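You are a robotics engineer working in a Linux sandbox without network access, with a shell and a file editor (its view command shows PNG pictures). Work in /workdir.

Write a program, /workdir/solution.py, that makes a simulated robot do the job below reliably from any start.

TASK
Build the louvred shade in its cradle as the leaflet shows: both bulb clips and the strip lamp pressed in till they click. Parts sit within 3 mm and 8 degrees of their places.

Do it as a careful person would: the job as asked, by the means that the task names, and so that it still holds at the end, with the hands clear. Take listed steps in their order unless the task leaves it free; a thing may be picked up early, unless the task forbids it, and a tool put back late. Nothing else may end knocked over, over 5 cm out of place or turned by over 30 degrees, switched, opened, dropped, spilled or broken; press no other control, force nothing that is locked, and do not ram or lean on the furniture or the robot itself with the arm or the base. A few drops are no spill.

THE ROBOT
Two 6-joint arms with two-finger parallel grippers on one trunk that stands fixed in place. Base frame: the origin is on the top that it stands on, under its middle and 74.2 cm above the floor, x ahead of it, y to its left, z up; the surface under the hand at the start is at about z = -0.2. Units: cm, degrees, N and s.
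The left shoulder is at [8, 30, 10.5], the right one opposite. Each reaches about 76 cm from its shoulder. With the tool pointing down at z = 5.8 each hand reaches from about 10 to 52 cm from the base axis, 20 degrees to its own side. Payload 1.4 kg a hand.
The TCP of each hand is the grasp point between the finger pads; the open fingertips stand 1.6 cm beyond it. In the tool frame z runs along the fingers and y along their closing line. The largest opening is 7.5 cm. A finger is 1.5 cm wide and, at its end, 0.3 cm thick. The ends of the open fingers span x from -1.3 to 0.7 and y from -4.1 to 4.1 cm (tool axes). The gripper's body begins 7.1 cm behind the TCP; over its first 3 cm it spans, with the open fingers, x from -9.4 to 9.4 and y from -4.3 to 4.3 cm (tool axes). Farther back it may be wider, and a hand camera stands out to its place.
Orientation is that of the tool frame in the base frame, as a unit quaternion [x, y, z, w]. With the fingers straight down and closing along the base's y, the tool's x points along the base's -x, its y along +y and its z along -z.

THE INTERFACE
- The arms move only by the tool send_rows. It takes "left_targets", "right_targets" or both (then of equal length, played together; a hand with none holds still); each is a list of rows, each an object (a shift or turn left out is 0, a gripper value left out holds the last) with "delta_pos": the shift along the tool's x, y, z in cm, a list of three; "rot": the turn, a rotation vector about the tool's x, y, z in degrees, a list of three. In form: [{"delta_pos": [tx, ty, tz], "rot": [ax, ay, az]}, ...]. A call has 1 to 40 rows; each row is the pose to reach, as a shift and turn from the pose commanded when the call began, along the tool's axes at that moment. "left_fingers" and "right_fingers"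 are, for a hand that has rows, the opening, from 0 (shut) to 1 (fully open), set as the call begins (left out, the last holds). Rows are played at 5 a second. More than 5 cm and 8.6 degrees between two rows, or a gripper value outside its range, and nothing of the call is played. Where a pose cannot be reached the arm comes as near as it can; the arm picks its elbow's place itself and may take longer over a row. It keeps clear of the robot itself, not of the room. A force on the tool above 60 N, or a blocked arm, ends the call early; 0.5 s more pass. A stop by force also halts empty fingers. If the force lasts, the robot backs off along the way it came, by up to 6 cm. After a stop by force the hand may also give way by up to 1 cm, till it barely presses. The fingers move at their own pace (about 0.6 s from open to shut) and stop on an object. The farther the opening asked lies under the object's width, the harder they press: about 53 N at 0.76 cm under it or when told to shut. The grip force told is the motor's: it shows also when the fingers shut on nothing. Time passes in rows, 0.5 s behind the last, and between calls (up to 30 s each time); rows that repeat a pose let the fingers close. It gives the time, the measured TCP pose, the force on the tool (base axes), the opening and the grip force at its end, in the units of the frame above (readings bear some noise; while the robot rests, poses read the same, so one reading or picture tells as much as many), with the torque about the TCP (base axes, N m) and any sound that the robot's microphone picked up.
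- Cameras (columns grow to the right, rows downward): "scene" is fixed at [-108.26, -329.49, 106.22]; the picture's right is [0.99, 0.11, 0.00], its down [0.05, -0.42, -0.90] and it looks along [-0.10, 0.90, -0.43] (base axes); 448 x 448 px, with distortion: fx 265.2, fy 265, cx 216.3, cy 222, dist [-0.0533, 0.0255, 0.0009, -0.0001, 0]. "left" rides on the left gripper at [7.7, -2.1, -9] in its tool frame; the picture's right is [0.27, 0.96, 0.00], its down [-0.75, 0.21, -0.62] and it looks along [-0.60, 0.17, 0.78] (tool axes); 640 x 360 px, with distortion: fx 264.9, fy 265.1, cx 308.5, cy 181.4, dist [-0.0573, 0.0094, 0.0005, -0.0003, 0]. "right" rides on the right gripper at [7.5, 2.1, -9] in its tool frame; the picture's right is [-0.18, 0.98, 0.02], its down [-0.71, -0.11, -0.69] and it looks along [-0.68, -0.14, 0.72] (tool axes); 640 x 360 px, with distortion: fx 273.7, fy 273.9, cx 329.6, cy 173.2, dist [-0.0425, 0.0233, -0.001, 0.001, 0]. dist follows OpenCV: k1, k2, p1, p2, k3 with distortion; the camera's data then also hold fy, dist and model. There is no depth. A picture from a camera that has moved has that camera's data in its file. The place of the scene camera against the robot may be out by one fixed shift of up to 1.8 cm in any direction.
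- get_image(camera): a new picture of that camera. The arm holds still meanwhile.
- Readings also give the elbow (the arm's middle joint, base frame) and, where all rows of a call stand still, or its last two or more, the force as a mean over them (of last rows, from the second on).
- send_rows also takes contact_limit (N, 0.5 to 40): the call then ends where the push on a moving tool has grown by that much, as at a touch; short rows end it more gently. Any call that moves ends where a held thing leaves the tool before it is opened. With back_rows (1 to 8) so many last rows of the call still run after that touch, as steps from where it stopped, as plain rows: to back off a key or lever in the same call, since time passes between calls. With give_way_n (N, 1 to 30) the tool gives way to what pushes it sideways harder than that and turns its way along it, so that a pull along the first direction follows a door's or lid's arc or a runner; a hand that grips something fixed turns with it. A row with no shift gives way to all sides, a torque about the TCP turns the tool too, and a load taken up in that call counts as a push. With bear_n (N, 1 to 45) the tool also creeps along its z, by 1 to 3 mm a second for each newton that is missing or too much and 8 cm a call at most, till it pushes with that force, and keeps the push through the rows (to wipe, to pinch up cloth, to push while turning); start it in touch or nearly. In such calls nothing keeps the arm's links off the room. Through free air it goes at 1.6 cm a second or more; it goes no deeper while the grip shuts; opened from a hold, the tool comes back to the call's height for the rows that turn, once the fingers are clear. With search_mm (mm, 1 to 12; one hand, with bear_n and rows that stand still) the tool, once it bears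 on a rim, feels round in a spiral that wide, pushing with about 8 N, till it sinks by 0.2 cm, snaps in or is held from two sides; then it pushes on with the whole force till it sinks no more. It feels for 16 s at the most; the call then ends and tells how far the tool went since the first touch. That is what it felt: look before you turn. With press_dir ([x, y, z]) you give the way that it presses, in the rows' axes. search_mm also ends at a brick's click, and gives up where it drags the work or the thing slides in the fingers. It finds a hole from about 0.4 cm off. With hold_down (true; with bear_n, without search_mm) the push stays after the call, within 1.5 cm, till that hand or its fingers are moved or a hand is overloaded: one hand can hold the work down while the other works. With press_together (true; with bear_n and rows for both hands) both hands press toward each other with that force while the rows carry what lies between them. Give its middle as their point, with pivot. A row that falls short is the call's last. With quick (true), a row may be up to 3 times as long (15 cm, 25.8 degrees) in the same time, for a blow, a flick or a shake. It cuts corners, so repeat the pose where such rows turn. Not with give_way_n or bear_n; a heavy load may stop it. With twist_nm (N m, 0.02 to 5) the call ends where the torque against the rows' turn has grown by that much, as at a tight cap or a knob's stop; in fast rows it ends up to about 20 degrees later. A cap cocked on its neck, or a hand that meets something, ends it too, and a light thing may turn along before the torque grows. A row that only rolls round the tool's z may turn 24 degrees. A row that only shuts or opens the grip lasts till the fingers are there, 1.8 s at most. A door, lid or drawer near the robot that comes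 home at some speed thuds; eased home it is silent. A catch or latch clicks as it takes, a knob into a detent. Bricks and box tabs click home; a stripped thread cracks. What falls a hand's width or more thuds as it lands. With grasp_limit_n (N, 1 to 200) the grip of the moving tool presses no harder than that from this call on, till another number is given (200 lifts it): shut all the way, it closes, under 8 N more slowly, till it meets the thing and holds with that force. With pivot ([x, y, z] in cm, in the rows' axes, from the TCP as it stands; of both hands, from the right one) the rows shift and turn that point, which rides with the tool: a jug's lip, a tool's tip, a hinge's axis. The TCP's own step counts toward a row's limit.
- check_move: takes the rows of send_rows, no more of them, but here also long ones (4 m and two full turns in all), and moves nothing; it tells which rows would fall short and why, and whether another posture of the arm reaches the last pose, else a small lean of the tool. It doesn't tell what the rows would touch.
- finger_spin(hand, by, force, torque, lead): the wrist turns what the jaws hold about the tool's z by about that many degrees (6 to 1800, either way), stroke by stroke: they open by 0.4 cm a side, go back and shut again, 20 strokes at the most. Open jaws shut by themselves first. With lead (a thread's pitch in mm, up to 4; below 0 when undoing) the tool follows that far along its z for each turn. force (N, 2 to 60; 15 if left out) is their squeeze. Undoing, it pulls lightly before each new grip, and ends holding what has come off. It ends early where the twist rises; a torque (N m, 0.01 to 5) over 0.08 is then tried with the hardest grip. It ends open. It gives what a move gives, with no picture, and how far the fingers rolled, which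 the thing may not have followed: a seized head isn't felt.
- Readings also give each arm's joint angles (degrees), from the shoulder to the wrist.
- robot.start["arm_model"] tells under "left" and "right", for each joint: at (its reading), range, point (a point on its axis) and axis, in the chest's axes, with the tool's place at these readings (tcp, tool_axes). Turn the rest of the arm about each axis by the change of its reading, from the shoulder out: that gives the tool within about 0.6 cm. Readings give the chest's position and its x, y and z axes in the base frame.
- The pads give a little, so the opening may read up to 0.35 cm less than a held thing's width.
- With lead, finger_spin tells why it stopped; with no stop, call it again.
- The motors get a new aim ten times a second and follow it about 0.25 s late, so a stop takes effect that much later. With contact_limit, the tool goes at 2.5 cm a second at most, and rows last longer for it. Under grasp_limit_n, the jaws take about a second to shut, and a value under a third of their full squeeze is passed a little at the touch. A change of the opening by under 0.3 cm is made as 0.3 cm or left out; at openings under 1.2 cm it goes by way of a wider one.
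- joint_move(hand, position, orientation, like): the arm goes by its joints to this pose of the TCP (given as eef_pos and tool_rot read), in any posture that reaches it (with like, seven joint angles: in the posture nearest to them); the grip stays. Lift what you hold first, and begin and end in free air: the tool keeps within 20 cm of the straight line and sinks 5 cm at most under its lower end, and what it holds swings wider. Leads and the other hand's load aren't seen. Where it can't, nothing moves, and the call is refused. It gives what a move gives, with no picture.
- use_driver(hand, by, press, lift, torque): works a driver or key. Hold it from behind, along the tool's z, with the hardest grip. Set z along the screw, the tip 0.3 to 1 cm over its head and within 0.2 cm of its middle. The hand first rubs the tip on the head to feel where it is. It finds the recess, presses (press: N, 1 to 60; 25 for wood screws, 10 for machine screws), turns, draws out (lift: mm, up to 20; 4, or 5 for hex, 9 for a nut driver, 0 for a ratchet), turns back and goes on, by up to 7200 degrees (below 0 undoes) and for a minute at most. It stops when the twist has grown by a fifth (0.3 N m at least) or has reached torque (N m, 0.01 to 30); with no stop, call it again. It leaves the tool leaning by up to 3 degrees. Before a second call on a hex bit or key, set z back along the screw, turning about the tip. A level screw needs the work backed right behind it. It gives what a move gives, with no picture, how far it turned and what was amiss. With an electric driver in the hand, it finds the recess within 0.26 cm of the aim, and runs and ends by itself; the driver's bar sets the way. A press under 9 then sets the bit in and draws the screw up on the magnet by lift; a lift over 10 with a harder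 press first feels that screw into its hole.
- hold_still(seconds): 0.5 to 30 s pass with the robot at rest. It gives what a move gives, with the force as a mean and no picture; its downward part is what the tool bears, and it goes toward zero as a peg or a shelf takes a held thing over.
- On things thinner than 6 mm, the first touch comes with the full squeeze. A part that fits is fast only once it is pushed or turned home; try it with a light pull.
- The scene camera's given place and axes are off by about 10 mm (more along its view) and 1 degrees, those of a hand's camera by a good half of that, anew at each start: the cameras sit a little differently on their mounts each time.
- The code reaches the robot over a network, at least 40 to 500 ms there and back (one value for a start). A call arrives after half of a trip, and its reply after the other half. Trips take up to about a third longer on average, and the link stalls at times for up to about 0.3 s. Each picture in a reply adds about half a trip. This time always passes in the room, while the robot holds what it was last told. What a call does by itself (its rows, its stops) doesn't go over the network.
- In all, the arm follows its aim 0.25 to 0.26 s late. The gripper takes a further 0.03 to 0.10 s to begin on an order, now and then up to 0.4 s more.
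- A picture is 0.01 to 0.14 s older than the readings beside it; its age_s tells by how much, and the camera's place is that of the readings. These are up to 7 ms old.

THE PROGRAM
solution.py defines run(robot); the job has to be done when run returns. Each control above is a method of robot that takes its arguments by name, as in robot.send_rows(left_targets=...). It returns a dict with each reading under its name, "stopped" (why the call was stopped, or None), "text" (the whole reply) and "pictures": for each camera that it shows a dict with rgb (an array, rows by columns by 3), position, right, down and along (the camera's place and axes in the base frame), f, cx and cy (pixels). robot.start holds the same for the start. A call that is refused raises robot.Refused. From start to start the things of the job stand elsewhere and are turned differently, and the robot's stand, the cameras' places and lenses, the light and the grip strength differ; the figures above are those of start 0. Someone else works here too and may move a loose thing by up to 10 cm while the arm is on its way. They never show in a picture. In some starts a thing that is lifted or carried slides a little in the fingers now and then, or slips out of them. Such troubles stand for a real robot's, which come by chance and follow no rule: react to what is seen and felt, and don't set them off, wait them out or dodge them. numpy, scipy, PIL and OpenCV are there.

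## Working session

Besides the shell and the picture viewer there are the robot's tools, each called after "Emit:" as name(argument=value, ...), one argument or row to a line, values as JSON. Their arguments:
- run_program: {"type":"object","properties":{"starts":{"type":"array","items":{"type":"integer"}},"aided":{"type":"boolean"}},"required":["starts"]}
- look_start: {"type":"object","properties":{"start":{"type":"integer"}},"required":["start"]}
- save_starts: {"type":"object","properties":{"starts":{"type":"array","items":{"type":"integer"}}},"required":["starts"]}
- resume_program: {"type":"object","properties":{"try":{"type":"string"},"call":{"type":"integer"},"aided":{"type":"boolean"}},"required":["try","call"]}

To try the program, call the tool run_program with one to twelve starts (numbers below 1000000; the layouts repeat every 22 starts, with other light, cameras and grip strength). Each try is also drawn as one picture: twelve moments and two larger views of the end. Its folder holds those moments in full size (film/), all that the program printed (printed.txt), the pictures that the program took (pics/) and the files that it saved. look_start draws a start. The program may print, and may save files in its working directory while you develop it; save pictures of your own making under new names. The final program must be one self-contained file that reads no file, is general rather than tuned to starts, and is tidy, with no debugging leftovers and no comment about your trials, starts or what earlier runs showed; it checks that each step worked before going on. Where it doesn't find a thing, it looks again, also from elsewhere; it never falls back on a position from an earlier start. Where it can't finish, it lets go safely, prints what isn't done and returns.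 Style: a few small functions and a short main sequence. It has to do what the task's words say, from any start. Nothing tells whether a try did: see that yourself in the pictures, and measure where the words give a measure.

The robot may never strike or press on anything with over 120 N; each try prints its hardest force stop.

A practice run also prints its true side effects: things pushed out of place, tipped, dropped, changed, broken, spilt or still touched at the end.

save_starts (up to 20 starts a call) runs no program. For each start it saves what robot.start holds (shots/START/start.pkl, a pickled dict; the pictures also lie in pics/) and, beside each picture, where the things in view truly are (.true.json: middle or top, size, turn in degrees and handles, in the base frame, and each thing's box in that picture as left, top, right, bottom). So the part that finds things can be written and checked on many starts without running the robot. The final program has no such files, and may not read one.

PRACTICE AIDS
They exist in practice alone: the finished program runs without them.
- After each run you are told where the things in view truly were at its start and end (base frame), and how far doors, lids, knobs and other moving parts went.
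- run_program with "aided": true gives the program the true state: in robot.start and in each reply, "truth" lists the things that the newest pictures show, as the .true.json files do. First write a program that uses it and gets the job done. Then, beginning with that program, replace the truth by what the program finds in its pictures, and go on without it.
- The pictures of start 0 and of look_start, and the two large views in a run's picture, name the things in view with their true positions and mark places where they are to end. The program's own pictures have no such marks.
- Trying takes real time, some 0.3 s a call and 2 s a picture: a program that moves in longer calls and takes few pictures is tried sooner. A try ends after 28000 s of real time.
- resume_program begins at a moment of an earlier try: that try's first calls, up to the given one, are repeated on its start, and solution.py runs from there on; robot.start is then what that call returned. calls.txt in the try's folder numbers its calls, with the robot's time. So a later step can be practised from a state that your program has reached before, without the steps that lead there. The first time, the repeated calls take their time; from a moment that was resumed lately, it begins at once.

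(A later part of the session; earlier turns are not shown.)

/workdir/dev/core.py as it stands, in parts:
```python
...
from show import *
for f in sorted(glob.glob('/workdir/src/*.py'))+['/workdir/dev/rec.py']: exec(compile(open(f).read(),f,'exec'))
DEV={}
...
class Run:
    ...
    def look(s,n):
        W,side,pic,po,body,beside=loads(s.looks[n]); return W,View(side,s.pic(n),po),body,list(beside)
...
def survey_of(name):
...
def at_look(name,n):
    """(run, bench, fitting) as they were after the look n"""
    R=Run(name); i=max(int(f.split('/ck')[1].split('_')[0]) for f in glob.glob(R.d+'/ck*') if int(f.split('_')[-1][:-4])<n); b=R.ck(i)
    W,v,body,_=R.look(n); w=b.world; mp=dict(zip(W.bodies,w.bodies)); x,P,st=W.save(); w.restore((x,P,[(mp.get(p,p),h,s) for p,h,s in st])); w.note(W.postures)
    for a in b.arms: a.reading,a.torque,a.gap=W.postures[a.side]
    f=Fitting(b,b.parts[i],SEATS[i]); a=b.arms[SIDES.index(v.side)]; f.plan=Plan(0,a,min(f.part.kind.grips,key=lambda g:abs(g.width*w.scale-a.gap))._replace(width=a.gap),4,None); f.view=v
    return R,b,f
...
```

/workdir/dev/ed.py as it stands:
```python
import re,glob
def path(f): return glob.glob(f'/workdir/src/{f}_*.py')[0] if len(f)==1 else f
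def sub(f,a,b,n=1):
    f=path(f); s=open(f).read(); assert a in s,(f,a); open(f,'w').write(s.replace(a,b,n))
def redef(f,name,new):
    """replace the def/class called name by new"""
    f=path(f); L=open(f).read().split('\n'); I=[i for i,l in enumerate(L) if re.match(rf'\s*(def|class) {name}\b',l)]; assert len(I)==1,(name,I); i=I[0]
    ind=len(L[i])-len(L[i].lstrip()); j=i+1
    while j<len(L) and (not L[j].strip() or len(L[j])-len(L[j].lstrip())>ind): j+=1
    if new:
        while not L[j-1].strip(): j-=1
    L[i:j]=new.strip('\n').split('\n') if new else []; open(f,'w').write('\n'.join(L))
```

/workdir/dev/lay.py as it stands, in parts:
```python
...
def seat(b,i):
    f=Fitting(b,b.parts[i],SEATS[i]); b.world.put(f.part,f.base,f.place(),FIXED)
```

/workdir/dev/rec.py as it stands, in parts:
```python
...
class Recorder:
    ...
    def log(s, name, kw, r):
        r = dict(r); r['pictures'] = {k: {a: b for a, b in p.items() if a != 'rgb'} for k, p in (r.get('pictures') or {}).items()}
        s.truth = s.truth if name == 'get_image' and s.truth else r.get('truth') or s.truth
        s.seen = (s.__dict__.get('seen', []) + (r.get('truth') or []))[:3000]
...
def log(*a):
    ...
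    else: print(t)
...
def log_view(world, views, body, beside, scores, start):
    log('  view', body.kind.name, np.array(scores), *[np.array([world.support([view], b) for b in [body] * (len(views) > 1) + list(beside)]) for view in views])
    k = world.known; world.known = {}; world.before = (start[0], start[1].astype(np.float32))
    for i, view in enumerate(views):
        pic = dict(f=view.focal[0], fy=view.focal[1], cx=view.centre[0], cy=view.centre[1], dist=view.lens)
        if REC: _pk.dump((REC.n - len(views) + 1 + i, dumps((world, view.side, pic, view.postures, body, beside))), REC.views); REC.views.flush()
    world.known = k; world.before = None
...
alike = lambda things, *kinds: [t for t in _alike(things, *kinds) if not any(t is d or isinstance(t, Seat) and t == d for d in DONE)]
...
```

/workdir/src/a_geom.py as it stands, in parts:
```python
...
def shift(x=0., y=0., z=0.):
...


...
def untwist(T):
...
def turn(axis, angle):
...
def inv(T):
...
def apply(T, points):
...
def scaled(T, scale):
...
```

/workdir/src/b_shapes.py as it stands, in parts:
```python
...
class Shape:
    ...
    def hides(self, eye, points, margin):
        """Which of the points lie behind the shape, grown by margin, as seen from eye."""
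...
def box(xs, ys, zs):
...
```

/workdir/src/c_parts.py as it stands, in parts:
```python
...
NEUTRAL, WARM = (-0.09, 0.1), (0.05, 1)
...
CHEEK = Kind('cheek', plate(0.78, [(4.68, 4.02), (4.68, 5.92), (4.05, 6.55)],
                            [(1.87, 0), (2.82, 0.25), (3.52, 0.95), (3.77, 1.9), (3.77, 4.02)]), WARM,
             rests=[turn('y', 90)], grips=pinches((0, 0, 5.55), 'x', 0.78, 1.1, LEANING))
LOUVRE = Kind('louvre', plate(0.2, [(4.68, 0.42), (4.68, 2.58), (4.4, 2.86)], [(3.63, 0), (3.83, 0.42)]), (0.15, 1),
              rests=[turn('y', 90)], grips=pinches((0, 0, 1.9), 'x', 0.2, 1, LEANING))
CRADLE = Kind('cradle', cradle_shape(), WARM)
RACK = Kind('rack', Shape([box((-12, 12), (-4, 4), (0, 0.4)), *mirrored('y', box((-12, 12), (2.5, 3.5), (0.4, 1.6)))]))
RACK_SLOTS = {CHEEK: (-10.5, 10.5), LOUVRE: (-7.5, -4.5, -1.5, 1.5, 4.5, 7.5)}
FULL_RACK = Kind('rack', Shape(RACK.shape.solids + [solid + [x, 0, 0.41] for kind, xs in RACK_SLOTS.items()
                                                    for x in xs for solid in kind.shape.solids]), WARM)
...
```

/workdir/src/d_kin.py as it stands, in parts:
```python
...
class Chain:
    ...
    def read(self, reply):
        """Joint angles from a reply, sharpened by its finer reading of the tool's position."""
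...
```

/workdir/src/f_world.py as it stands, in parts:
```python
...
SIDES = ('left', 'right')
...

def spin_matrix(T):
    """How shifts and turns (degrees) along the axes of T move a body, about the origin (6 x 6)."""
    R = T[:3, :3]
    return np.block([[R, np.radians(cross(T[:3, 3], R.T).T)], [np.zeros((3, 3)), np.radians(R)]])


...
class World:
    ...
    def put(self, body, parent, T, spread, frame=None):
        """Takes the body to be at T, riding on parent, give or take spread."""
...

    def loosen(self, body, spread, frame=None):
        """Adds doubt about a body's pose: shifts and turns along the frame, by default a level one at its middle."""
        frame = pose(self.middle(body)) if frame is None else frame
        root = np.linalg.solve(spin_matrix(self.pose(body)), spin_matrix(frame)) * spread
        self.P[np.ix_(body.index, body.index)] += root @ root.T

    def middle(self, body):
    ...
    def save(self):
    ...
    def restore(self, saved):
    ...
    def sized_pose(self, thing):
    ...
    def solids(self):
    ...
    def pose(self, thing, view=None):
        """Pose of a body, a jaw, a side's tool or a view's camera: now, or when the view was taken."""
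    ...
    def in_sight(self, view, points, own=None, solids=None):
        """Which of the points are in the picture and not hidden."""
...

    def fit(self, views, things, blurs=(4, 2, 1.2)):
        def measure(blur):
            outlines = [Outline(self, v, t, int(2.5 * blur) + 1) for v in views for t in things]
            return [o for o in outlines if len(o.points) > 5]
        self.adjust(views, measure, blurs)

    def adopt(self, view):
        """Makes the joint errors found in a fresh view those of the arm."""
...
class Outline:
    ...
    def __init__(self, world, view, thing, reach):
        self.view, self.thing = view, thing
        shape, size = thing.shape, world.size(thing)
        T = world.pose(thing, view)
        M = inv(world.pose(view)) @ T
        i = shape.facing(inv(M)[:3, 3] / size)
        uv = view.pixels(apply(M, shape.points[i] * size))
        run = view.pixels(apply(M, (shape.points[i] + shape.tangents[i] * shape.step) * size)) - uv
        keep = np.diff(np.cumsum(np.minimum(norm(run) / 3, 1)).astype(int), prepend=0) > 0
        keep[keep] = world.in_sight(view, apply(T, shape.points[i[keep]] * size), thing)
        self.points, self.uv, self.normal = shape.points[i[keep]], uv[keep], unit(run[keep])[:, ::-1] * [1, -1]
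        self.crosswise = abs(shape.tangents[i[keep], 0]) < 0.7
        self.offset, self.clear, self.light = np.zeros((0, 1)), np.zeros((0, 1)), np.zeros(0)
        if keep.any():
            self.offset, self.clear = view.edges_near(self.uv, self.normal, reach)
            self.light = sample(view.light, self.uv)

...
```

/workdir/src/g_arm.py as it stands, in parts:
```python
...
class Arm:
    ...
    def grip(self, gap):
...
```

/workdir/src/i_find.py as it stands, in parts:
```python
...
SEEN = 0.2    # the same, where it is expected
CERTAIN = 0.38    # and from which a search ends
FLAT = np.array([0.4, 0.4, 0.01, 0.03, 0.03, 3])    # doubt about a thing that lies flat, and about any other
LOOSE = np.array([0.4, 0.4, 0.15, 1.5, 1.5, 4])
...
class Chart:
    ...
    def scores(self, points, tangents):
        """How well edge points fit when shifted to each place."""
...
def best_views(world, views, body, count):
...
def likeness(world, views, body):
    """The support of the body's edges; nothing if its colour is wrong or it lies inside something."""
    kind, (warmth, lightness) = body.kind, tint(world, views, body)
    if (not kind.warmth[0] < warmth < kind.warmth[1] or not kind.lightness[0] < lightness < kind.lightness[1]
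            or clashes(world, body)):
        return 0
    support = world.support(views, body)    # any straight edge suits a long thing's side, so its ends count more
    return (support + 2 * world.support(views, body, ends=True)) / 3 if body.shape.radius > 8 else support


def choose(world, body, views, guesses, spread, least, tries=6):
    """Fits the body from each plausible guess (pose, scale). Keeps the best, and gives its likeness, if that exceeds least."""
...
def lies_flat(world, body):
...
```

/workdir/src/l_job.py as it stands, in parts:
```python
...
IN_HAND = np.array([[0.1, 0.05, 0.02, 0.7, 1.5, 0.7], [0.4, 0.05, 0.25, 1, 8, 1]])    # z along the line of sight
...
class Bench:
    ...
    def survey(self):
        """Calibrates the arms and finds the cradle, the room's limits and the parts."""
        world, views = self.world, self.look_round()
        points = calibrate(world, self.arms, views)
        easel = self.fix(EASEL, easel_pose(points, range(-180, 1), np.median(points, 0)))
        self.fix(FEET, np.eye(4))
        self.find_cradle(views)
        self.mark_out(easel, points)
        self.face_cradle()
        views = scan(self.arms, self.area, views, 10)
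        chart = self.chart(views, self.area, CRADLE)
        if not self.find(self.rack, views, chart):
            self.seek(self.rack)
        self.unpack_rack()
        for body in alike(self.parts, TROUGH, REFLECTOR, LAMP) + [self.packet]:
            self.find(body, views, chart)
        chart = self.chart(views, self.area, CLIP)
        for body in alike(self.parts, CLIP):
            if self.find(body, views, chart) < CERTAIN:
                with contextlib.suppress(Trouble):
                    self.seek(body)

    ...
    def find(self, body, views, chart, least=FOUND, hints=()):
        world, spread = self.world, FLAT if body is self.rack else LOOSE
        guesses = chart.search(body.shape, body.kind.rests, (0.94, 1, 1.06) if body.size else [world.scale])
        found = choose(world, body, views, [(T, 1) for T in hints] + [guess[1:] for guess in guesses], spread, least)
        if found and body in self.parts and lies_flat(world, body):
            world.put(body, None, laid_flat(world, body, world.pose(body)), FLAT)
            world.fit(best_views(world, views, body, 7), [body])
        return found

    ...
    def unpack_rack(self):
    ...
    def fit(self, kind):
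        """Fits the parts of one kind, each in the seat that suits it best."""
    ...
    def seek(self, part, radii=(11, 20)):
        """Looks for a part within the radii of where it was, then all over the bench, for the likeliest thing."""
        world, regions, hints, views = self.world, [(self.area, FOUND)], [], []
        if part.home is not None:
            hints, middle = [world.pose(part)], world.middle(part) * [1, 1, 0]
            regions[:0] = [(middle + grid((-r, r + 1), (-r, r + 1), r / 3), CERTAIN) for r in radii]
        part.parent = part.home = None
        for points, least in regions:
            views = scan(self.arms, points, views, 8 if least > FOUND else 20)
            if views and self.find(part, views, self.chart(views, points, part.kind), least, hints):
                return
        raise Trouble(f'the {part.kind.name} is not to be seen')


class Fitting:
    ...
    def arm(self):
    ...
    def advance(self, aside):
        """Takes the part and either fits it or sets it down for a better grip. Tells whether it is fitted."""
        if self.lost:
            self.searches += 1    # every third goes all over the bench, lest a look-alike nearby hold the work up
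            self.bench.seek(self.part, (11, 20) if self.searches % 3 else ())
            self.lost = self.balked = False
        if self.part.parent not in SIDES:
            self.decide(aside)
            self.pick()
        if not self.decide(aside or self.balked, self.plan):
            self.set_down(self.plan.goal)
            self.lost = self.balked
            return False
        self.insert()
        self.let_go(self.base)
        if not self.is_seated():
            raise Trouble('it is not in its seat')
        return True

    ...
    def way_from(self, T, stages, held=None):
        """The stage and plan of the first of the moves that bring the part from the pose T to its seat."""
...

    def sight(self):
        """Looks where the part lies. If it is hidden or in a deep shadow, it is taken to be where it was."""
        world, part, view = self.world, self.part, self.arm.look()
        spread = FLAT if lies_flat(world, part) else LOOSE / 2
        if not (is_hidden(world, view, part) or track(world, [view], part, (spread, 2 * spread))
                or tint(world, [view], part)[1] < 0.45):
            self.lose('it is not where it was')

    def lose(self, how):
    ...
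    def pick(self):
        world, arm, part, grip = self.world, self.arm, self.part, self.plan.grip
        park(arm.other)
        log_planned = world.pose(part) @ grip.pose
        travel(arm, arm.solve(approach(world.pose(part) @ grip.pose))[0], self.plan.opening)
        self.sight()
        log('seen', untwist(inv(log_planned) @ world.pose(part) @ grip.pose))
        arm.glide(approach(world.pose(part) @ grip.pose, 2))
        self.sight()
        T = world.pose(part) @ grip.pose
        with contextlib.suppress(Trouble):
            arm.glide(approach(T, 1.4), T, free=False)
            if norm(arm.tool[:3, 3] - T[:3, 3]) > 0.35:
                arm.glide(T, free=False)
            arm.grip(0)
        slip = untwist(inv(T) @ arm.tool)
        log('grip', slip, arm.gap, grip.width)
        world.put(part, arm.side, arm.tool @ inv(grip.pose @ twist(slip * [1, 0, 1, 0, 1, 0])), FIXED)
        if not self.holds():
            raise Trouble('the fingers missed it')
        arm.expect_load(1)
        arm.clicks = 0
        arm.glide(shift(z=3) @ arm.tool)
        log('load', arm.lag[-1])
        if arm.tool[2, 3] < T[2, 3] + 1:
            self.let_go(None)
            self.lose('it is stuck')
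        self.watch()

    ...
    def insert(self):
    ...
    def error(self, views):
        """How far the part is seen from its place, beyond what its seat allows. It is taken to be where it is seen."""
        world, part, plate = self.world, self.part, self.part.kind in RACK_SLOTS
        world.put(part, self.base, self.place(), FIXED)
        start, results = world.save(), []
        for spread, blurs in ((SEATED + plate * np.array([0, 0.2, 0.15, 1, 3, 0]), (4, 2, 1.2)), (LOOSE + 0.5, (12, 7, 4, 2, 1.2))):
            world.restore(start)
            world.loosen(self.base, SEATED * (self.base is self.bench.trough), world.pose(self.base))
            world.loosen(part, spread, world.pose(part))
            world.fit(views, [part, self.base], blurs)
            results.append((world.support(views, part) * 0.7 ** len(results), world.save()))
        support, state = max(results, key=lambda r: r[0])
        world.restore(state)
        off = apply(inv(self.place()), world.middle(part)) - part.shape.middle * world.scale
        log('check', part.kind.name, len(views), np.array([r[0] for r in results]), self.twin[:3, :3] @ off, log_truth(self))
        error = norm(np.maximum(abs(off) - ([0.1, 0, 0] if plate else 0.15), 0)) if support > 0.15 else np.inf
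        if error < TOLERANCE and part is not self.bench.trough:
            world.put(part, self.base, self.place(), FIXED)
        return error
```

```bash
cd /workdir; dev/l 021_start13 168 260 "load|lined|lag|seen" 40; echo; dev/l 021_start16 250 400 "load|lined|lag|seen|view" 60
```

```text
169   view clip [.14 .13 .08]
169 in hand =
169 plan 2 right 10.15 4.62 [23.00 -11.08 .84 90.7 52.4 -90.7] cpu 45
171   view clip [.17 .22 .20]
171 in hand [-.03 -.02 -.01 .8 -.6 -.1]
177   view clip [.35 .30 .25]
177 plan 2 right 12.85 4.62 [23.00 -11.08 .84 90.7 52.4 -90.7] cpu 46
179   view clip [.35 .29 .25]
181   view clip [.41 .37 .33]
183 grip [.03 -.01 0 .3 .2 -.1] 2.60 2.62
185   view clip [.20 .20 .20]
185 in hand =
185 plan 2 right 4.76 4.62 [23.00 -11.08 .84 90.7 52.4 -90.7] cpu 46
187   view clip [.23 .24 .23]
187 in hand [-.01 -.01 0 .4 -.4 .4]
193   view clip [.38 .34 .30]
193 plan 2 right 12.80 4.62 [23.00 -11.08 .84 90.7 52.4 -90.7] cpu 47
195   view clip [.38 .36 .32]
197   view clip [.40 .36 .32]
199 grip [.14 -.10 -.05 .4 .2 .1] 2.60 2.62
201   view clip [.21 .24 .23]
201 in hand [-.01 -.03 -.01 .4 -.3 .4]
201 plan 2 right 4.86 4.62 [23.00 -11.08 .84 90.7 52.4 -90.7] cpu 48
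203   view clip [.29 .25 .24]
203 in hand =
209   view clip [.39 .35 .31]
209 plan 2 right 12.74 4.62 [23.00 -11.08 .84 90.7 52.4 -90.7] cpu 49
211   view clip [.38 .34 .30]
213   view clip [.41 .37 .33]
215 grip [.06 -.07 -.05 .2 0 -.1] 2.60 2.62
217   view clip [.16 .21 .19]
217 in hand [-.04 -.01 -.01 .4 .1 .4]
217 plan 2 right 4.74 4.62 [23.00 -11.08 .84 90.7 52.4 -90.7] cpu 50
219   view clip [.26 .25 .24]
219 in hand =
225   view clip [.37 .33 .29]
225 plan 2 right 12.71 4.62 [23.00 -11.08 .84 90.7 52.4 -90.7] cpu 51
227   view clip [.42 .37 .32]
229   view clip [.40 .37 .34]
231 grip [.10 -.10 -.10 .3 .1 -.2] 2.60 2.62

250 press 8 [.09 .11 .18 .4 0 0] T(-.10 0 .03 y-1 t1)
251 press 16 [.18 .22 .19 .5 -.1 -.2] T(-.10 0 .03 y-1 t1)
252 press 24 [.24 .23 .35 .6 -.2 -.1] T(-.10 0 .03 y-1 t1)
253   TEXT heard: snap
253 press 32 [.19 .03 .03 .3 -.8 .1] T(-.10 0 .03 y-1 t1)
256 === 5 cheek cpu 51
256 plan 0 right 34.21 2.77 [36.76 8.13 1.48 0 .1 93.4] cpu 52
262 grip [0 .07 .15 0 .1 -.2] .71 .77
264 in hand [.02 -.10 .03 .3 .9 1.3]
267 in hand = [-1.21 -.39 6.77 1.0 1.9 1.2] T(-1.07 -2.30 6.82 y3 t5)
271 in hand = [-.05 .94 3.66 2.5 1.7 -.8] T(-.03 -1.09 3.73 y0 t6)
284 peck [-.13 .25 3.57 -3.5 4.8 .3] T(.05 -1.49 3.63 y2 t4)
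288 in hand = [-.04 1.68 2.41 2.8 1.1 -1.4] T(-.11 -.37 2.42 y0 t7)
301 peck [-.19 .91 2.62 -6.8 7.8 -.9] T(-.12 -.67 2.22 y0 t8)
305 in hand = [.05 1.69 2.14 2.8 .6 -1.6] T(0 -.28 2.12 y-1 t7)
318 peck [-.05 1.31 2.13 -6.4 7.1 -1.2] T(-.01 -.47 1.82 y0 t8)
322 in hand = [0 1.62 2.56 3.0 1.3 -1.4] T(-.01 -.37 2.52 y0 t7)
335 peck [-.12 1.11 2.35 -6.3 8.4 -2.2] T(-.02 -.67 2.22 y-1 t9)
339 in hand = [.01 1.64 2.35 2.7 1.1 -1.6] T(-.01 -.37 2.31 y-1 t8)
352 peck [-.03 .97 2.53 -6.0 6.9 -.2] T(-.02 -.77 1.91 y0 t6)
356 in hand = [.19 1.59 2.21 2.8 .5 -1.3] T(.09 -.47 2.11 y-1 t8)
369 peck [-.58 1.21 2.17 -5.9 8.3 -.8] T(-.41 -.55 2.01 y0 t8)
373 in hand = [.09 1.40 1.82 1.8 .9 -1.7] T(.09 -.56 1.82 y0 t8)
386 peck [-.56 1.24 2.12 -6.7 9.1 -2.8] T(-.41 -.54 2.02 y-2 t9)
390 in hand = [.01 1.34 2.41 2.5 .6 -.9] T(-.02 -.76 2.52 y0 t10)
```

```bash
cd /workdir && n=$(grep -m1 "=== 9" runs/021_start19/log.txt | cut -d' ' -f1); dev/l 021_start19 $((n-12)) 600 "load|lined|lag" 32; grep -B6 -A8 -m1 "no way" runs/021_start19/log.txt | cut -c1-120
```

```text
427 check louvre 2 [.38 .29] [-.04 -.10 -.14] T(.02 0 .03 y0 t4)
427 scan 4 [2.15 2.68 3.30]
437 check louvre 4 [.39 .26] [-.06 -.12 .06] T(.02 .01 .02 y0 t4)
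437 === 9 louvre cpu 63
437 plan 0 right 20.95 2.20 [38.07 -2.42 5.05 .2 .2 -86.7] cpu 63
439   view louvre [.29 .26 .23]
439 seen [-.05 -.03 0 3.9 .6 -.5]
441   view louvre [.17 .19 .17]
441 TROUBLE it is not where it was
441 scan 7 [3.25 3.57 4.57]
455 find louvre .48 .38 [48.96 -24.73 .10]
455 TROUBLE there is no way to move it
455 scan 6 [1.56 3.07 4.23]
467 find louvre .71 .38 [49.70 -24.65 .15]
467 TROUBLE there is no way to move it
467 scan 14 [.37 1.84 2.87]
497 find louvre .60 .27 [49.46 1.12 .04]
497 TROUBLE there is no way to move it
497 scan 8 [1.85 2.85 3.71]
515 find louvre .70 .38 [49.32 1.84 .10]
515 TROUBLE there is no way to move it
515 scan 7 [2.26 2.80 3.69]
531 find louvre .66 .38 [49.37 1.97 -.02]
531 TROUBLE there is no way to move it
531 scan 15 [.41 1.86 3.06]
563 find louvre .59 .27 [49.63 -2.49 .03]
563 TROUBLE there is no way to move it
563 END cpu 76
130 in hand [0.00 0.00 0.00 0.1 -0.0 0.0] [-0.03 -0.05 1.87 -0.3 -0.1 0.1] T(-0.00 -0.10 1.84 y0 t1)
133 lined 3 [0.04 -0.05 0.00 0.6 0.4 -0.0] 1.88
134 peck [0.10 -0.11 0.64 -1.4 -1.0 0.0] T(-0.01 -0.09 0.64 y0 t2)
135 down [0.05 -0.06 0.58 -0.2 -0.1 0.0] T(-0.01 -0.09 0.54 y0 t1)
144 check reflector 2 [0.60 0.42] [-0.04 -0.02 0.02] T(-0.10 0.01 0.04 y0 t0)
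144 === 2 clip cpu 42
144 TROUBLE there is no way to move it
144 scan 7 [2.03 2.78 3.72]
158 find clip 0.42 0.38 [48.99 -17.55 0.68]
158 plan 2 right 26.14 4.78 [21.44 -4.22 0.88 110.4 29.6 -110.4] cpu 45
160   view clip [0.37 0.33 0.29] []
160 seen [-0.01 0.00 0.00 -0.0 -0.0 0.1]
162   view clip [0.34 0.30 0.28] []
164 grip [0.07 -0.09 -0.04 0.2 -0.0 0.0] 2.75 2.78
165 load 0.92
```

```bash
cd /workdir && dev/l 021_start16 256 290 "load|lined|lag|hand|peck" 14; cat dev/v.py | head -30; python dev/v.py 021_start16 258 260 264 266 267 271 cols=3 z=0.8 2>/dev/null
```

```text
256 === 5 cheek cpu 51
256 plan 0 right 34.21 2.77 [36.76 8.13 1.48 0 .1 93.4] cpu 52
258   view cheek [.32 .29 .18]
258 seen [-.42 -.09 .28 .4 2.2 1.0]
260   view cheek [.39 .33 .35]
262 grip [0 .07 .15 0 .1 -.2] .71 .77
264   view cheek [.17 .33 .21]
267   view cheek [.16 .15 -.01] [.26 .49 .51] [.03 .28 .53]
271   view cheek [.17 .18 .13] [.28 .42 .54] [.08 .25 .49]
288   view cheek [.18 .18 .15] [.27 .51 .58] [.08 .21 .48]
"""v.py run n n n ... [z=1] [cols=3] [raw=1] [crop=x,y,w,h]"""
exec(open('/workdir/dev/core.py').read())
o=dict(z=1,cols=3,raw=0,crop=None); ims=[]; lab=[]
for a in sys.argv[1:]:
    if '=' in a: o[a.split('=')[0]]=eval(a.split('=')[1])
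for a in sys.argv[1:]:
    if '=' in a: continue
    if '_' in a: R=Run(a); continue
    n=int(a); z=o['z']
    if n in R.looks and not o['raw']:
        W,v,b,bs=R.look(n); im=overlay(W,v,[b]+bs,z)
    else: im=cv2.resize(bright(R.pic(n)['rgb']),None,fx=z,fy=z,interpolation=cv2.INTER_CUBIC if z>1 else cv2.INTER_AREA)
    im=im[::-1,::-1]
    if o['crop']: x,y,w,h=[int(c*z) for c in o['crop']]; im=im[y:y+h,x:x+w]
    ims.append(im); lab.append(n)
montage(ims,'/workdir/pics/m.png',o['cols'],1,lab,flip=False)
```

View /workdir/pics/m.png

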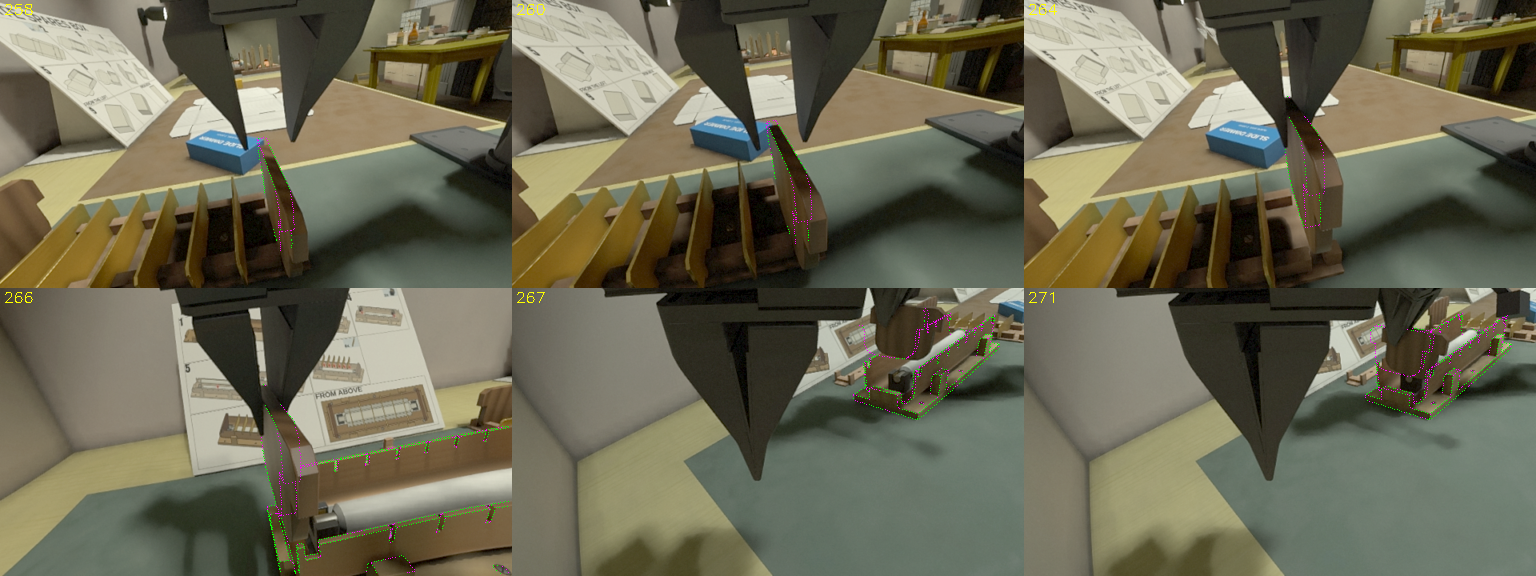

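```bash
cd /workdir && sed -n '/^class Shape/,/def facing/p' src/b_shapes.py
```

```text
class Shape:
    """A union of convex solids, with points strung along the edges that a camera can see.

    rings are flat outlines on upward faces; plain solids hide and obstruct but show no edges.
    """

    def __init__(self, solids, rings=(), plain=(), step=0.15):
        self.solids = [np.array(s, float) for s in (*solids, *plain)]
        hulls = [hull(s) for s in self.solids]
        self.planes = np.vstack([p for p, _ in hulls]).astype(np.float32)
        self.first = np.cumsum([0] + [len(p) for p, _ in hulls[:-1]])
        self.corners = np.vstack(self.solids)
        self.low, self.high = self.corners.min(0), self.corners.max(0)
        self.middle, self.radius, self.step = (self.low + self.high) / 2, norm(self.high - self.low) / 2, step
        self.bounds = box(*zip(self.low, self.high))
        rows, skin = [np.zeros((0, 12))], [self.corners]
        for i, (_, edges) in enumerate(hulls):
            for a, b, n1, n2 in edges:
                skin.append(along(a, b, max(0.6, norm(b - a) / 35)))
                if i < len(solids):
                    p = along(a, b, step)
                    p = p[np.delete(self.distances(p), i, 1).min(1, initial=1) > 0.02]
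                    rows.append(np.c_[p, np.tile(np.r_[unit(b - a), n1, n2], (len(p), 1))])
        for ring in rings:
            tangent = unit(np.roll(ring, 1, 0) - np.roll(ring, -1, 0))
            rows.append(np.c_[ring, tangent, np.tile([0, 0, 1, 0, 0, 0], (len(ring), 1))])
        self.points, self.tangents, self.n1, self.n2 = np.split(np.vstack(rows), 4, 1)
        self.sharp = np.sum(self.n1 * self.n2, 1) < 0.6
        skin = np.vstack(skin)
        self.skin = skin[np.unique(np.round(skin / 0.4), axis=0, return_index=True)[1]]

    def heights(self, points):
        return points.astype(np.float32) @ self.planes[:, :3].T + self.planes[:, 3]

    def distances(self, points):
        """How far each point lies outside each solid (negative: inside)."""
        return np.maximum.reduceat(self.heights(points), self.first, axis=1)

    def clearance(self, points, reach):
        near = points[np.all((points > self.low - reach) & (points < self.high + reach), 1)]
        return min(reach, self.distances(near).min()) if len(near) else reach

    def beyond(self, clouds):
        """For each cloud of points, a distance that it keeps at the least."""
        return np.maximum.reduceat(self.heights(clouds).min(1), self.first, axis=1).min(1)

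    def hides(self, eye, points, margin):
        """Which of the points lie behind the shape, grown by margin, as seen from eye."""
        ends = (np.array([self.low - 0.2, self.high + 0.2]) - eye)[:, None] / (points - eye + 1e-9)
        hit = np.maximum(ends.min(0).max(1), 0) < np.minimum(ends.max(0).min(1), 1)
        if hit.any():
            a, b = self.heights(eye[None]) - margin, self.heights(points[hit]) - margin
            t = a / (a - b + np.float32(1e-12))
            enter = np.maximum.reduceat(np.where(a >= b, t, 0), self.first, axis=1)
            leave = np.minimum.reduceat(np.where(a < b, t, 1), self.first, axis=1)
            hit[hit] = (enter < leave).any(1)
        return hit

    def facing(self, eye):
```

```bash
cd /workdir && cat > /tmp/e8.py <<'EOF'
import sys; sys.path.insert(0,'dev')
from ed import *
sub('b',"        self.bounds = box(*zip(self.low, self.high))\n","        self.bounds, self.axis = box(*zip(self.low, self.high)), np.eye(3)[np.argmax(self.high - self.low)]\n")
sub('f',"abs(shape.tangents[i[keep], 0]) < 0.7","abs(shape.tangents[i[keep]] @ shape.axis) < 0.7")
sub('i',"/ 3 if body.shape.radius > 8 else support","/ 3 if body.shape.radius > 4 else support")
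EOF
python /tmp/e8.py; cat > dev/t19.py <<'EOF'
"""plates in the rack, in the survey"""
import warnings; warnings.simplefilter('ignore')
exec(open('/workdir/dev/core.py').read())
for run in sys.argv[1:]:
    R,b,views,th=survey_of(run); W=b.world; t0=time.time()
    for p in b.parts[5:]: p.home=None
    b.rack.shape=FULL_RACK.shape; W.loosen(b.rack,FLAT); W.fit(best_views(W,views,b.rack,7),[b.rack]); b.unpack_rack()
    out=[]
    for p in b.parts[5:]:
        T=W.pose(p); st=W.save(); res=[]
        for d in (0,-.8,.8,-1.6,1.6,-2.4,2.4):
            W.restore(st); W.put(p,None,T@shift(y=d),[0.1,0.4,0.05,1,3,1],T); near=best_views(W,views,p,7); W.fit(near,[p]); res.append((likeness(W,near,p),untwist(inv(T)@W.pose(p))[1]))
        W.restore(st); res.sort(reverse=True); out.append(f'{res[0][0]:.2f}@{res[0][1]:.1f}/{max([r[0] for r in res if abs(r[1]-res[0][1])>.4]):.2f}')
    print(run,*out,f'{time.time()-t0:.0f}s')
EOF
python dev/t19.py 021_start16 021_start20 021_start19 021_start13 021_start17 019_start2 019_start4 017_start21 017_start6 018_start10
```

```text
021_start16 0.57@1.6/0.22 0.63@0.1/0.21 0.41@0.1/0.19 0.51@0.1/0.00 0.63@0.1/0.16 0.63@0.1/0.17 0.64@0.1/0.14 0.60@0.0/0.15 7s
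021_start20 0.58@1.1/0.30 0.65@0.0/0.13 0.00@1.8/0.00 0.46@0.0/0.13 0.51@-0.0/0.14 0.46@0.0/0.00 0.43@-0.1/0.00 0.43@-0.0/0.15 7s
021_start19 0.50@-0.1/0.15 0.59@0.0/0.14 0.23@0.0/0.10 0.39@-0.0/0.00 0.42@0.0/0.00 0.35@0.0/0.14 0.37@0.0/0.00 0.31@-0.1/0.00 7s
021_start13 0.54@0.0/0.17 0.60@0.0/0.16 0.25@0.1/0.00 0.49@-0.0/0.00 0.50@0.0/0.00 0.51@0.0/0.14 0.50@-0.0/0.12 0.46@-0.0/0.11 7s
021_start17 0.62@-0.1/0.26 0.58@0.0/0.28 0.54@-0.1/0.14 0.54@0.1/0.13 0.48@-0.0/0.16 0.52@-0.1/0.14 0.49@0.1/0.12 0.36@0.0/0.17 7s
019_start2 0.57@0.0/0.19 0.64@-0.0/0.14 0.24@-0.0/0.18 0.52@-0.0/0.13 0.51@0.1/0.15 0.49@0.1/0.00 0.54@-0.1/0.00 0.52@0.1/0.15 7s
019_start4 0.59@-0.0/0.19 0.66@0.1/0.17 0.30@-0.1/0.12 0.50@0.0/0.14 0.50@0.1/0.11 0.49@0.0/0.11 0.45@0.0/0.15 0.52@-0.0/0.00 7s
017_start21 0.61@-0.1/0.25 0.57@-0.0/0.21 0.13@1.2/0.00 0.55@0.0/0.19 0.55@-0.1/0.18 0.54@-0.0/0.00 0.55@0.0/0.20 0.45@-0.0/0.00 7s
017_start6 0.56@0.0/0.28 0.58@-0.1/0.21 0.26@2.5/0.00 0.36@-0.0/0.00 0.40@0.0/0.15 0.46@-0.1/0.13 0.53@-0.1/0.00 0.47@0.0/0.11 7s
018_start10 0.58@0.1/0.24 0.51@-0.0/0.22 0.47@-0.1/0.00 0.49@-0.0/0.00 0.48@0.0/0.15 0.48@0.0/0.11 0.50@0.0/0.12 0.30@0.1/0.00 8s
```

```bash
cd /workdir && grep -n "axis" src/b_shapes.py src/f_world.py src/i_find.py | head; sed -n '/^def tint/,$p' src/i_find.py
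```

```text
src/b_shapes.py:6:    planes = h.equations[np.unique(h.equations.round(4) + 0., axis=0, return_index=True)[1]]
src/b_shapes.py:35:        self.bounds, self.axis = box(*zip(self.low, self.high)), np.eye(3)[np.argmax(self.high - self.low)]
src/b_shapes.py:50:        self.skin = skin[np.unique(np.round(skin / 0.4), axis=0, return_index=True)[1]]
src/b_shapes.py:57:        return np.maximum.reduceat(self.heights(points), self.first, axis=1)
src/b_shapes.py:65:        return np.maximum.reduceat(self.heights(clouds).min(1), self.first, axis=1).min(1)
src/b_shapes.py:74:            enter = np.maximum.reduceat(np.where(a >= b, t, 0), self.first, axis=1)
src/b_shapes.py:75:            leave = np.minimum.reduceat(np.where(a < b, t, 1), self.first, axis=1)
src/f_world.py:218:        self.crosswise = abs(shape.tangents[i[keep]] @ shape.axis) < 0.7
src/i_find.py:47:        xy = self.low + (np.moveaxis(np.indices(coarse), 0, -1) + 0.5) * self.cell * self.cells / coarse
def tint(world, views, body):
    """How warm (red against blue) the body's place looks, and how light against the rest of the pictures."""
    shape, colours = body.shape, [np.zeros((0, 3))]
    blend = np.random.default_rng(0).dirichlet(np.full(len(shape.solids[0]), 0.3), 25)
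    points = apply(world.pose(body), blend @ shape.solids[0] * world.size(body))
    for view in views:
        seen = points[world.in_sight(view, points, solids=world.jaws[view.side])]
        if len(seen):
            colours.append(sample(view.rgb, view.pixels(apply(inv(world.pose(view)), seen))) / view.grey)
    colours = np.vstack(colours)
    if len(colours) < 8:
        return 0, 0
    return np.median((colours[:, 0] - colours[:, 2]) / (colours.sum(1) + 0.05)), np.percentile(colours.mean(1), 70)


def clashes(world, body):
    """Whether the body lies inside another, well inside a keep-off zone, or where another of its kind is."""
    skin, middle = apply(world.sized_pose(body), body.shape.skin), world.middle(body)
    for other in set(world.located()) - {body}:
        points = apply(np.linalg.inv(world.sized_pose(other)), middle[None] if other.kind is FEET else skin)
        if (other.shape.clearance(points, 0) < (-0.35 if len(other.shape.points) else -1.5)
                or other.kind is body.kind and norm(world.middle(other) - middle) < 1.5):
            return True
    return middle[0] < 4


def best_views(world, views, body, count):
    points, worth = apply(world.sized_pose(body), body.shape.skin[::len(body.shape.skin) // 20]), {}
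    for view in views:
        local = apply(inv(world.pose(view)), points)
        light = sample(view.light, view.pixels(local))
        worth[view] = np.mean(world.in_sight(view, points, solids=world.jaws[view.side]) * light) ** 2 / norm(local).mean()
    return sorted((view for view in views if worth[view]), key=worth.get)[-count:]


def likeness(world, views, body):
    """The support of the body's edges; nothing if its colour is wrong or it lies inside something."""
    kind, (warmth, lightness) = body.kind, tint(world, views, body)
    if (not kind.warmth[0] < warmth < kind.warmth[1] or not kind.lightness[0] < lightness < kind.lightness[1]
            or clashes(world, body)):
        return 0
    support = world.support(views, body)    # any straight edge suits a long thing's side, so its ends count more
    return (support + 2 * world.support(views, body, ends=True)) / 3 if body.shape.radius > 4 else support


def choose(world, body, views, guesses, spread, least, tries=6):
    """Fits the body from each plausible guess (pose, scale). Keeps the best, and gives its likeness, if that exceeds least."""
    start, results = world.save(), []
    for T, scale in guesses:
        world.restore(start)
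        body.size = scale if body.size else None
        world.put(body, None, T, spread)
        near = not clashes(world, body) and best_views(world, views, body, 7)
        if near and likeness(world, near, body):
            world.fit(near, [body])
            results.append((likeness(world, near, body), world.save()))
            if len(results) == tries:
                break
    score, state = max(results, key=lambda r: r[0], default=(0, start))
    log_found(world, body, score, least, state)
    world.restore(state if score > least else start)
    return score * (score > least)


def laid_flat(world, body, T):
    """The pose in which the body would come to rest on the table from the pose T."""
    rest = max(body.kind.rests, key=lambda R: R[2, :3] @ T[2, :3])
    x, y, _ = apply(T, body.shape.middle * world.size(body))
    return shift(x, y) @ turn('z', untwist(T @ inv(rest))[5]) @ scaled(rest, world.size(body))


def lies_flat(world, body):
    off = untwist(inv(laid_flat(world, body, world.pose(body))) @ world.pose(body))
    return body.kind is not LAMP and norm(off[:3]) < 0.35 and np.radians(norm(off[3:])) * body.shape.radius < 0.5


def is_hidden(world, view, body):
    points = apply(world.sized_pose(body), body.shape.skin)
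    return world.in_sight(view, points, solids=[s for s in world.solids() if s is not body]).mean() < 0.9 / body.shape.radius


def track(world, views, body, spreads, frame=None, beside=()):
    """Refits a body and those beside it to fresh views. Tells whether the body is seen.

    It is taken to have shifted, by the small or the large one of the spreads, only if that fits clearly better.
    """
    start, results = world.save(), []
    showing = [view for view in views if not is_hidden(world, view, body)] or views[:1]
    for spread, blurs in zip((np.zeros(6), *spreads), ((4, 2, 1.2), (4, 2, 1.2), (12, 7, 4, 2, 1.2))):
        world.restore(start)
        world.loosen(body, spread, frame)
        world.fit(views, [body, *beside] if results or body.parent not in SIDES else beside, blurs)
        support = np.mean([world.support([view], body) for view in showing])
        for view in views:
            world.adopt(view)
        results.append((support - 0.04 * len(results), world.save()))
    score, state = max(results, key=lambda r: r[0])
    world.restore(state if score > SEEN else results[0][1] if beside else start)
    log_view(world, views, body, beside, [r[0] for r in results], start)
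    return score > SEEN
```

```bash
cd /workdir && grep -c "def unhidden\|def slides" src/i_find.py; cat > /tmp/e9.py <<'EOF'
import sys; sys.path.insert(0,'dev')
from ed import *
sub('i','def tint(world','''def unhidden(world, view, body, points):
    """Which of the body's points no other thing hides."""
    return world.in_sight(view, points, solids=[solid for solid in world.solids() if solid is not body])


def tint(world''')
sub('i',"points[world.in_sight(view, points, solids=world.jaws[view.side])]","points[unhidden(world, view, body, points)]")
sub('i',"np.mean(world.in_sight(view, points, solids=world.jaws[view.side]) * light)","np.mean(unhidden(world, view, body, points) * light)")
redef('i','is_hidden','''
def is_hidden(world, view, body):
    return unhidden(world, view, body, apply(world.sized_pose(body), body.shape.skin)).mean() < 0.9 / body.shape.radius


def slides(body):
    """Shifts along the body's length, which only its ends give away."""
    return [pose(d * body.shape.axis) for d in (-0.8, 0.8, -1.6, 1.6, -2.4, 2.4) if body.shape.radius > 4]
''')
redef('i','track','''
def track(world, views, body, spreads, frame=None, beside=()):
    """Refits a body and those beside it to fresh views. Tells whether the body is seen.

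    It is taken to have moved, by the small or the large spread or along its length, only if that fits clearly better.
    """
    start, results, (small, large) = world.save(), [], spreads
    showing = [view for view in views if not is_hidden(world, view, body)] or views[:1]
    guesses = [(0, np.eye(4), 0 * small, FINE), (0.04, np.eye(4), small, FINE), (0.08, np.eye(4), large, COARSE)]
    for doubt, slide, spread, blurs in guesses + [(0.1, slide, large, COARSE[1:]) for slide in slides(body)]:
        if len(results) >= len(guesses) and max(score for score, _ in results) > CERTAIN + 0.05:
            break
        world.restore(start)
        world.move(body, slide)
        world.loosen(body, spread, frame)
        world.fit(views, [body, *beside] if results or body.parent not in SIDES else beside, blurs)
        support = np.mean([world.support([view], body) for view in showing])
        for view in views:
            world.adopt(view)
        results.append((support - doubt, world.save()))
    score, state = max(results, key=lambda r: r[0])
    world.restore(state if score > SEEN else results[0][1] if beside else start)
    log_view(world, views, body, beside, [r[0] for r in results], start)
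    return score > SEEN
''')
sub('f',"    def loosen(self","""    def move(self, body, T):
        body.home, self.known = body.home @ T, {}

    def loosen(self""")
sub('f',"    def fit(self, views, things, blurs=(4, 2, 1.2)):","    def fit(self, views, things, blurs=FINE):")
sub('f',"\n\n\ndef spin_matrix","\nFINE, COARSE = (4, 2, 1.2), (12, 7, 4, 2, 1.2)    # how far (px) an edge may be off, in each round of a fit\n\n\ndef spin_matrix")
sub('l',", (4, 2, 1.2)), (LOOSE + 0.5, (12, 7, 4, 2, 1.2))):",", FINE), (LOOSE + 0.5, COARSE)):")
redef('l','unpack_rack','''
    def unpack_rack(self, views):
        """Takes the plates to stand in the rack's slots, unless they are clearly seen to stick out of them."""
        world = self.world
        self.rack.shape = RACK.shape
        for kind, xs in RACK_SLOTS.items():
            for part, x in zip(alike(self.parts, kind), xs):
                T = world.pose(self.rack) @ scaled(shift(x, 0, 0.41), world.scale)
                world.put(part, None, T, [0.1, 0.2, 0.05, 1, 3, 1], T)
        for part in alike(self.parts, *RACK_SLOTS):
            choose(world, part, views, [(world.pose(part) @ T, 1) for T in (np.eye(4), *slides(part))], LOOSE, CERTAIN)
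''')
sub('l',"self.unpack_rack()","self.unpack_rack(views)")
sub('i',"spread, least, tries=6):","spread, least, tries=8):")
sub('l',"[guess[1:] for guess in guesses], spread, least)\n        if found and","[guess[1:] for guess in guesses], spread, least, 7 + len(hints))\n        if found and")
sub('l',"            hints, middle = [world.pose(part)], world.middle(part) * [1, 1, 0]","            hints, middle = [world.pose(part) @ T for T in (np.eye(4), *slides(part))], world.middle(part) * [1, 1, 0]")
sub('c',"""(3.77, 4.02)]), WARM,
             rests=[turn('y', 90)], grips""","""(3.77, 4.02)]), WARM,
             grips""")
sub('c',"""(0.15, 1),
              rests=[turn('y', 90)], grips""","""WARM,
              grips""")
redef('l','sight','''
    def sight(self):
        """Looks where the part lies. Tells whether it may be there: it is seen, or hidden, or in a deep shadow."""
        world, part, view = self.world, self.part, self.arm.look()
        spread = FLAT if lies_flat(world, part) else LOOSE / 2
        return (is_hidden(world, view, part) or track(world, [view], part, (spread, 2 * spread))
                or tint(world, [view], part)[1] < 0.45)
''')
sub('l',"""        self.sight()
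        log('seen'""","""        if not self.sight():
            self.lose('it is not where it was')
        log('seen'""")
sub('l',"""FLAT)
        self.sight()

    def let_go""","""FLAT)
        self.lost = not self.sight() or self.balked

    def let_go""")
sub('l',"            self.lost = self.balked\n","")
sub('dev/rec.py',"body.kind.name, np.array(scores),","body.kind.name, np.array(scores[:3]), *([f'{max(scores[3:]):.2f}' + '!' * int(np.argmax(scores) > 2)] if scores[3:] else []),")
EOF
python /tmp/e9.py && cat > dev/t20.py <<'EOF'
"""re-track recorded looks with the present code; print where a slide wins or comes close"""
import warnings; warnings.simplefilter('ignore')
exec(open('/workdir/dev/core.py').read())
S=[]
def log_view(world, views, body, beside, scores, start): S[:]=scores
for run in sys.argv[1:]:
    run,*rng=run.split(':'); R=Run(run); t0=time.time(); k=0; out=[]; ns=sorted(R.looks)
    for n in ns:
        if n+1 in R.looks or rng and not int(rng[0])<=n<=int(rng[1]): continue
        W,v,body,beside=R.look(n); views=[v]
        if n-1 in R.looks: views=[R.look(n-1)[1],v]
        W.x,W.P=W.before[0].copy(),W.before[1].astype(float)+1e-7*np.eye(len(W.x)); W.known={}; T=W.pose(body)
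        if body.parent in SIDES: track(W,views,body,IN_HAND,W.pose(body.parent)@shift(z=0.7)@turn('y',-33),beside)
        else: sp=FLAT if lies_flat(W,body) else LOOSE/2; track(W,views,body,(sp,2*sp))
        k+=1
        if len(S)>3 and max(S[3:])>max(S[:3])-0.01: out.append(f"{n}{body.kind.name[:3]}{'H'*(body.parent in SIDES)} {max(S[:3]):.2f}/{max(S[3:]):.2f} d{untwist(inv(T)@W.pose(body))[:3]@body.shape.axis:.1f}")
    print(run,k,f'{time.time()-t0:.0f}s',' | '.join(out))
EOF
timeout 550 python dev/t20.py 021_start16:0:310 021_start20 021_start19 021_start17 019_start2 019_start9 019_start12
```

```text
0
021_start16 48 12s 258che 0.32/0.59 d1.4 | 260che 0.38/0.56 d1.7 | 264cheH 0.33/0.57 d1.7 | 267cheH 0.16/0.43 d1.8 | 271cheH 0.18/0.39 d1.5 | 288cheH 0.18/0.41 d1.6 | 305cheH 0.18/0.41 d1.3
021_start20 81 28s 
021_start19 64 22s 
021_start17 92 27s 
019_start2 108 25s 681lou 0.35/0.35 d0.3
019_start9 86 30s 365cheH 0.34/0.42 d-0.4
019_start12 76 27s 
```

```bash
cd /workdir && dev/l 021_start13 122 170 "load|lined|lag|seen|view|press|hand" 14; cat > dev/t21.py <<'EOF'
import warnings; warnings.simplefilter('ignore')
exec(open('/workdir/dev/core.py').read())
R=Run(sys.argv[1]); n=int(sys.argv[2]); R,b,f=at_look(sys.argv[1],n); W,v,body,_=R.look(n); f.part=b.world.bodies[W.bodies.index(body)]
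_bp=best_plan
def best_plan(arms,part,T,goals,rise,held=None):
    p=_bp(arms,part,T,goals,rise,held); print('  from',untwist(T).round(1),len(goals),rise,p and (round(p.cost,1),p.arm.side,round(p.grip.width,2),untwist(p.goal).round(0))); return p
w=f.way_from(b.world.pose(f.part),3); print(w and w[0], f.seat.x)
EOF
python dev/t21.py 021_start13 193 | cut -c1-170 | head -40
```

```text
127 grip [-.07 .14 -.06 -.5 .2 0] 2.62 2.62
129 plan 1 right 26.59 4.62 [20.27 -24.27 .15 5.2 9.1 -59.8] cpu 42
129 route 17 -.40
138 plan 0 right 13.51 4.62 [37.42 -12.25 1.41 -.1 .1 -84.8] cpu 42
144 grip [-.06 .15 .06 -.2 0 .3] 2.62 2.62
155 peck [.03 .22 .40 1.5 .8 .2] T(-.08 .09 .50 y-1 t1)
156 down [0 .14 .10 -.2 0 .3] T(-.09 -.01 .20 y-1 t2)
158   TEXT heard: snap
161 === 3 clip cpu 44
161 plan 2 right 22.96 4.62 [23.00 -11.08 .84 90.7 52.4 -90.7] cpu 44
167 grip [.07 .10 -.03 -.2 .2 -.2] 2.60 2.62
169 plan 2 right 10.15 4.62 [23.00 -11.08 .84 90.7 52.4 -90.7] cpu 45
  from [ 22.9 -11.3   0.8  91.3  51.8 -91.3] 2 6.5 None
  from [ 22.9 -11.3   0.8  91.3  51.8 -91.3] 3360 3 None
  from [ 22.9 -11.3   0.8  91.3  51.8 -91.3] 1440 3 (np.float64(12.8), 'right', np.float64(2.62), array([ 23., -11.,   1.,  91.,  52., -91.]))
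  from [ 23.  -11.1   0.8  90.7  52.4 -90.7] 2 6.5 None
  from [ 23.  -11.1   0.8  90.7  52.4 -90.7] 3360 3 (np.float64(63.0), 'right', np.float64(2.62), array([ 20., -24.,   0.,  10.,  18., -59.]))
  from [ 20.4 -24.5   0.    0.    0.  -59.4] 2 6.5 (np.float64(29.7), 'right', np.float64(2.62), array([36.,  8.,  1., -0.,  0., 95.]))
2 11.0
```

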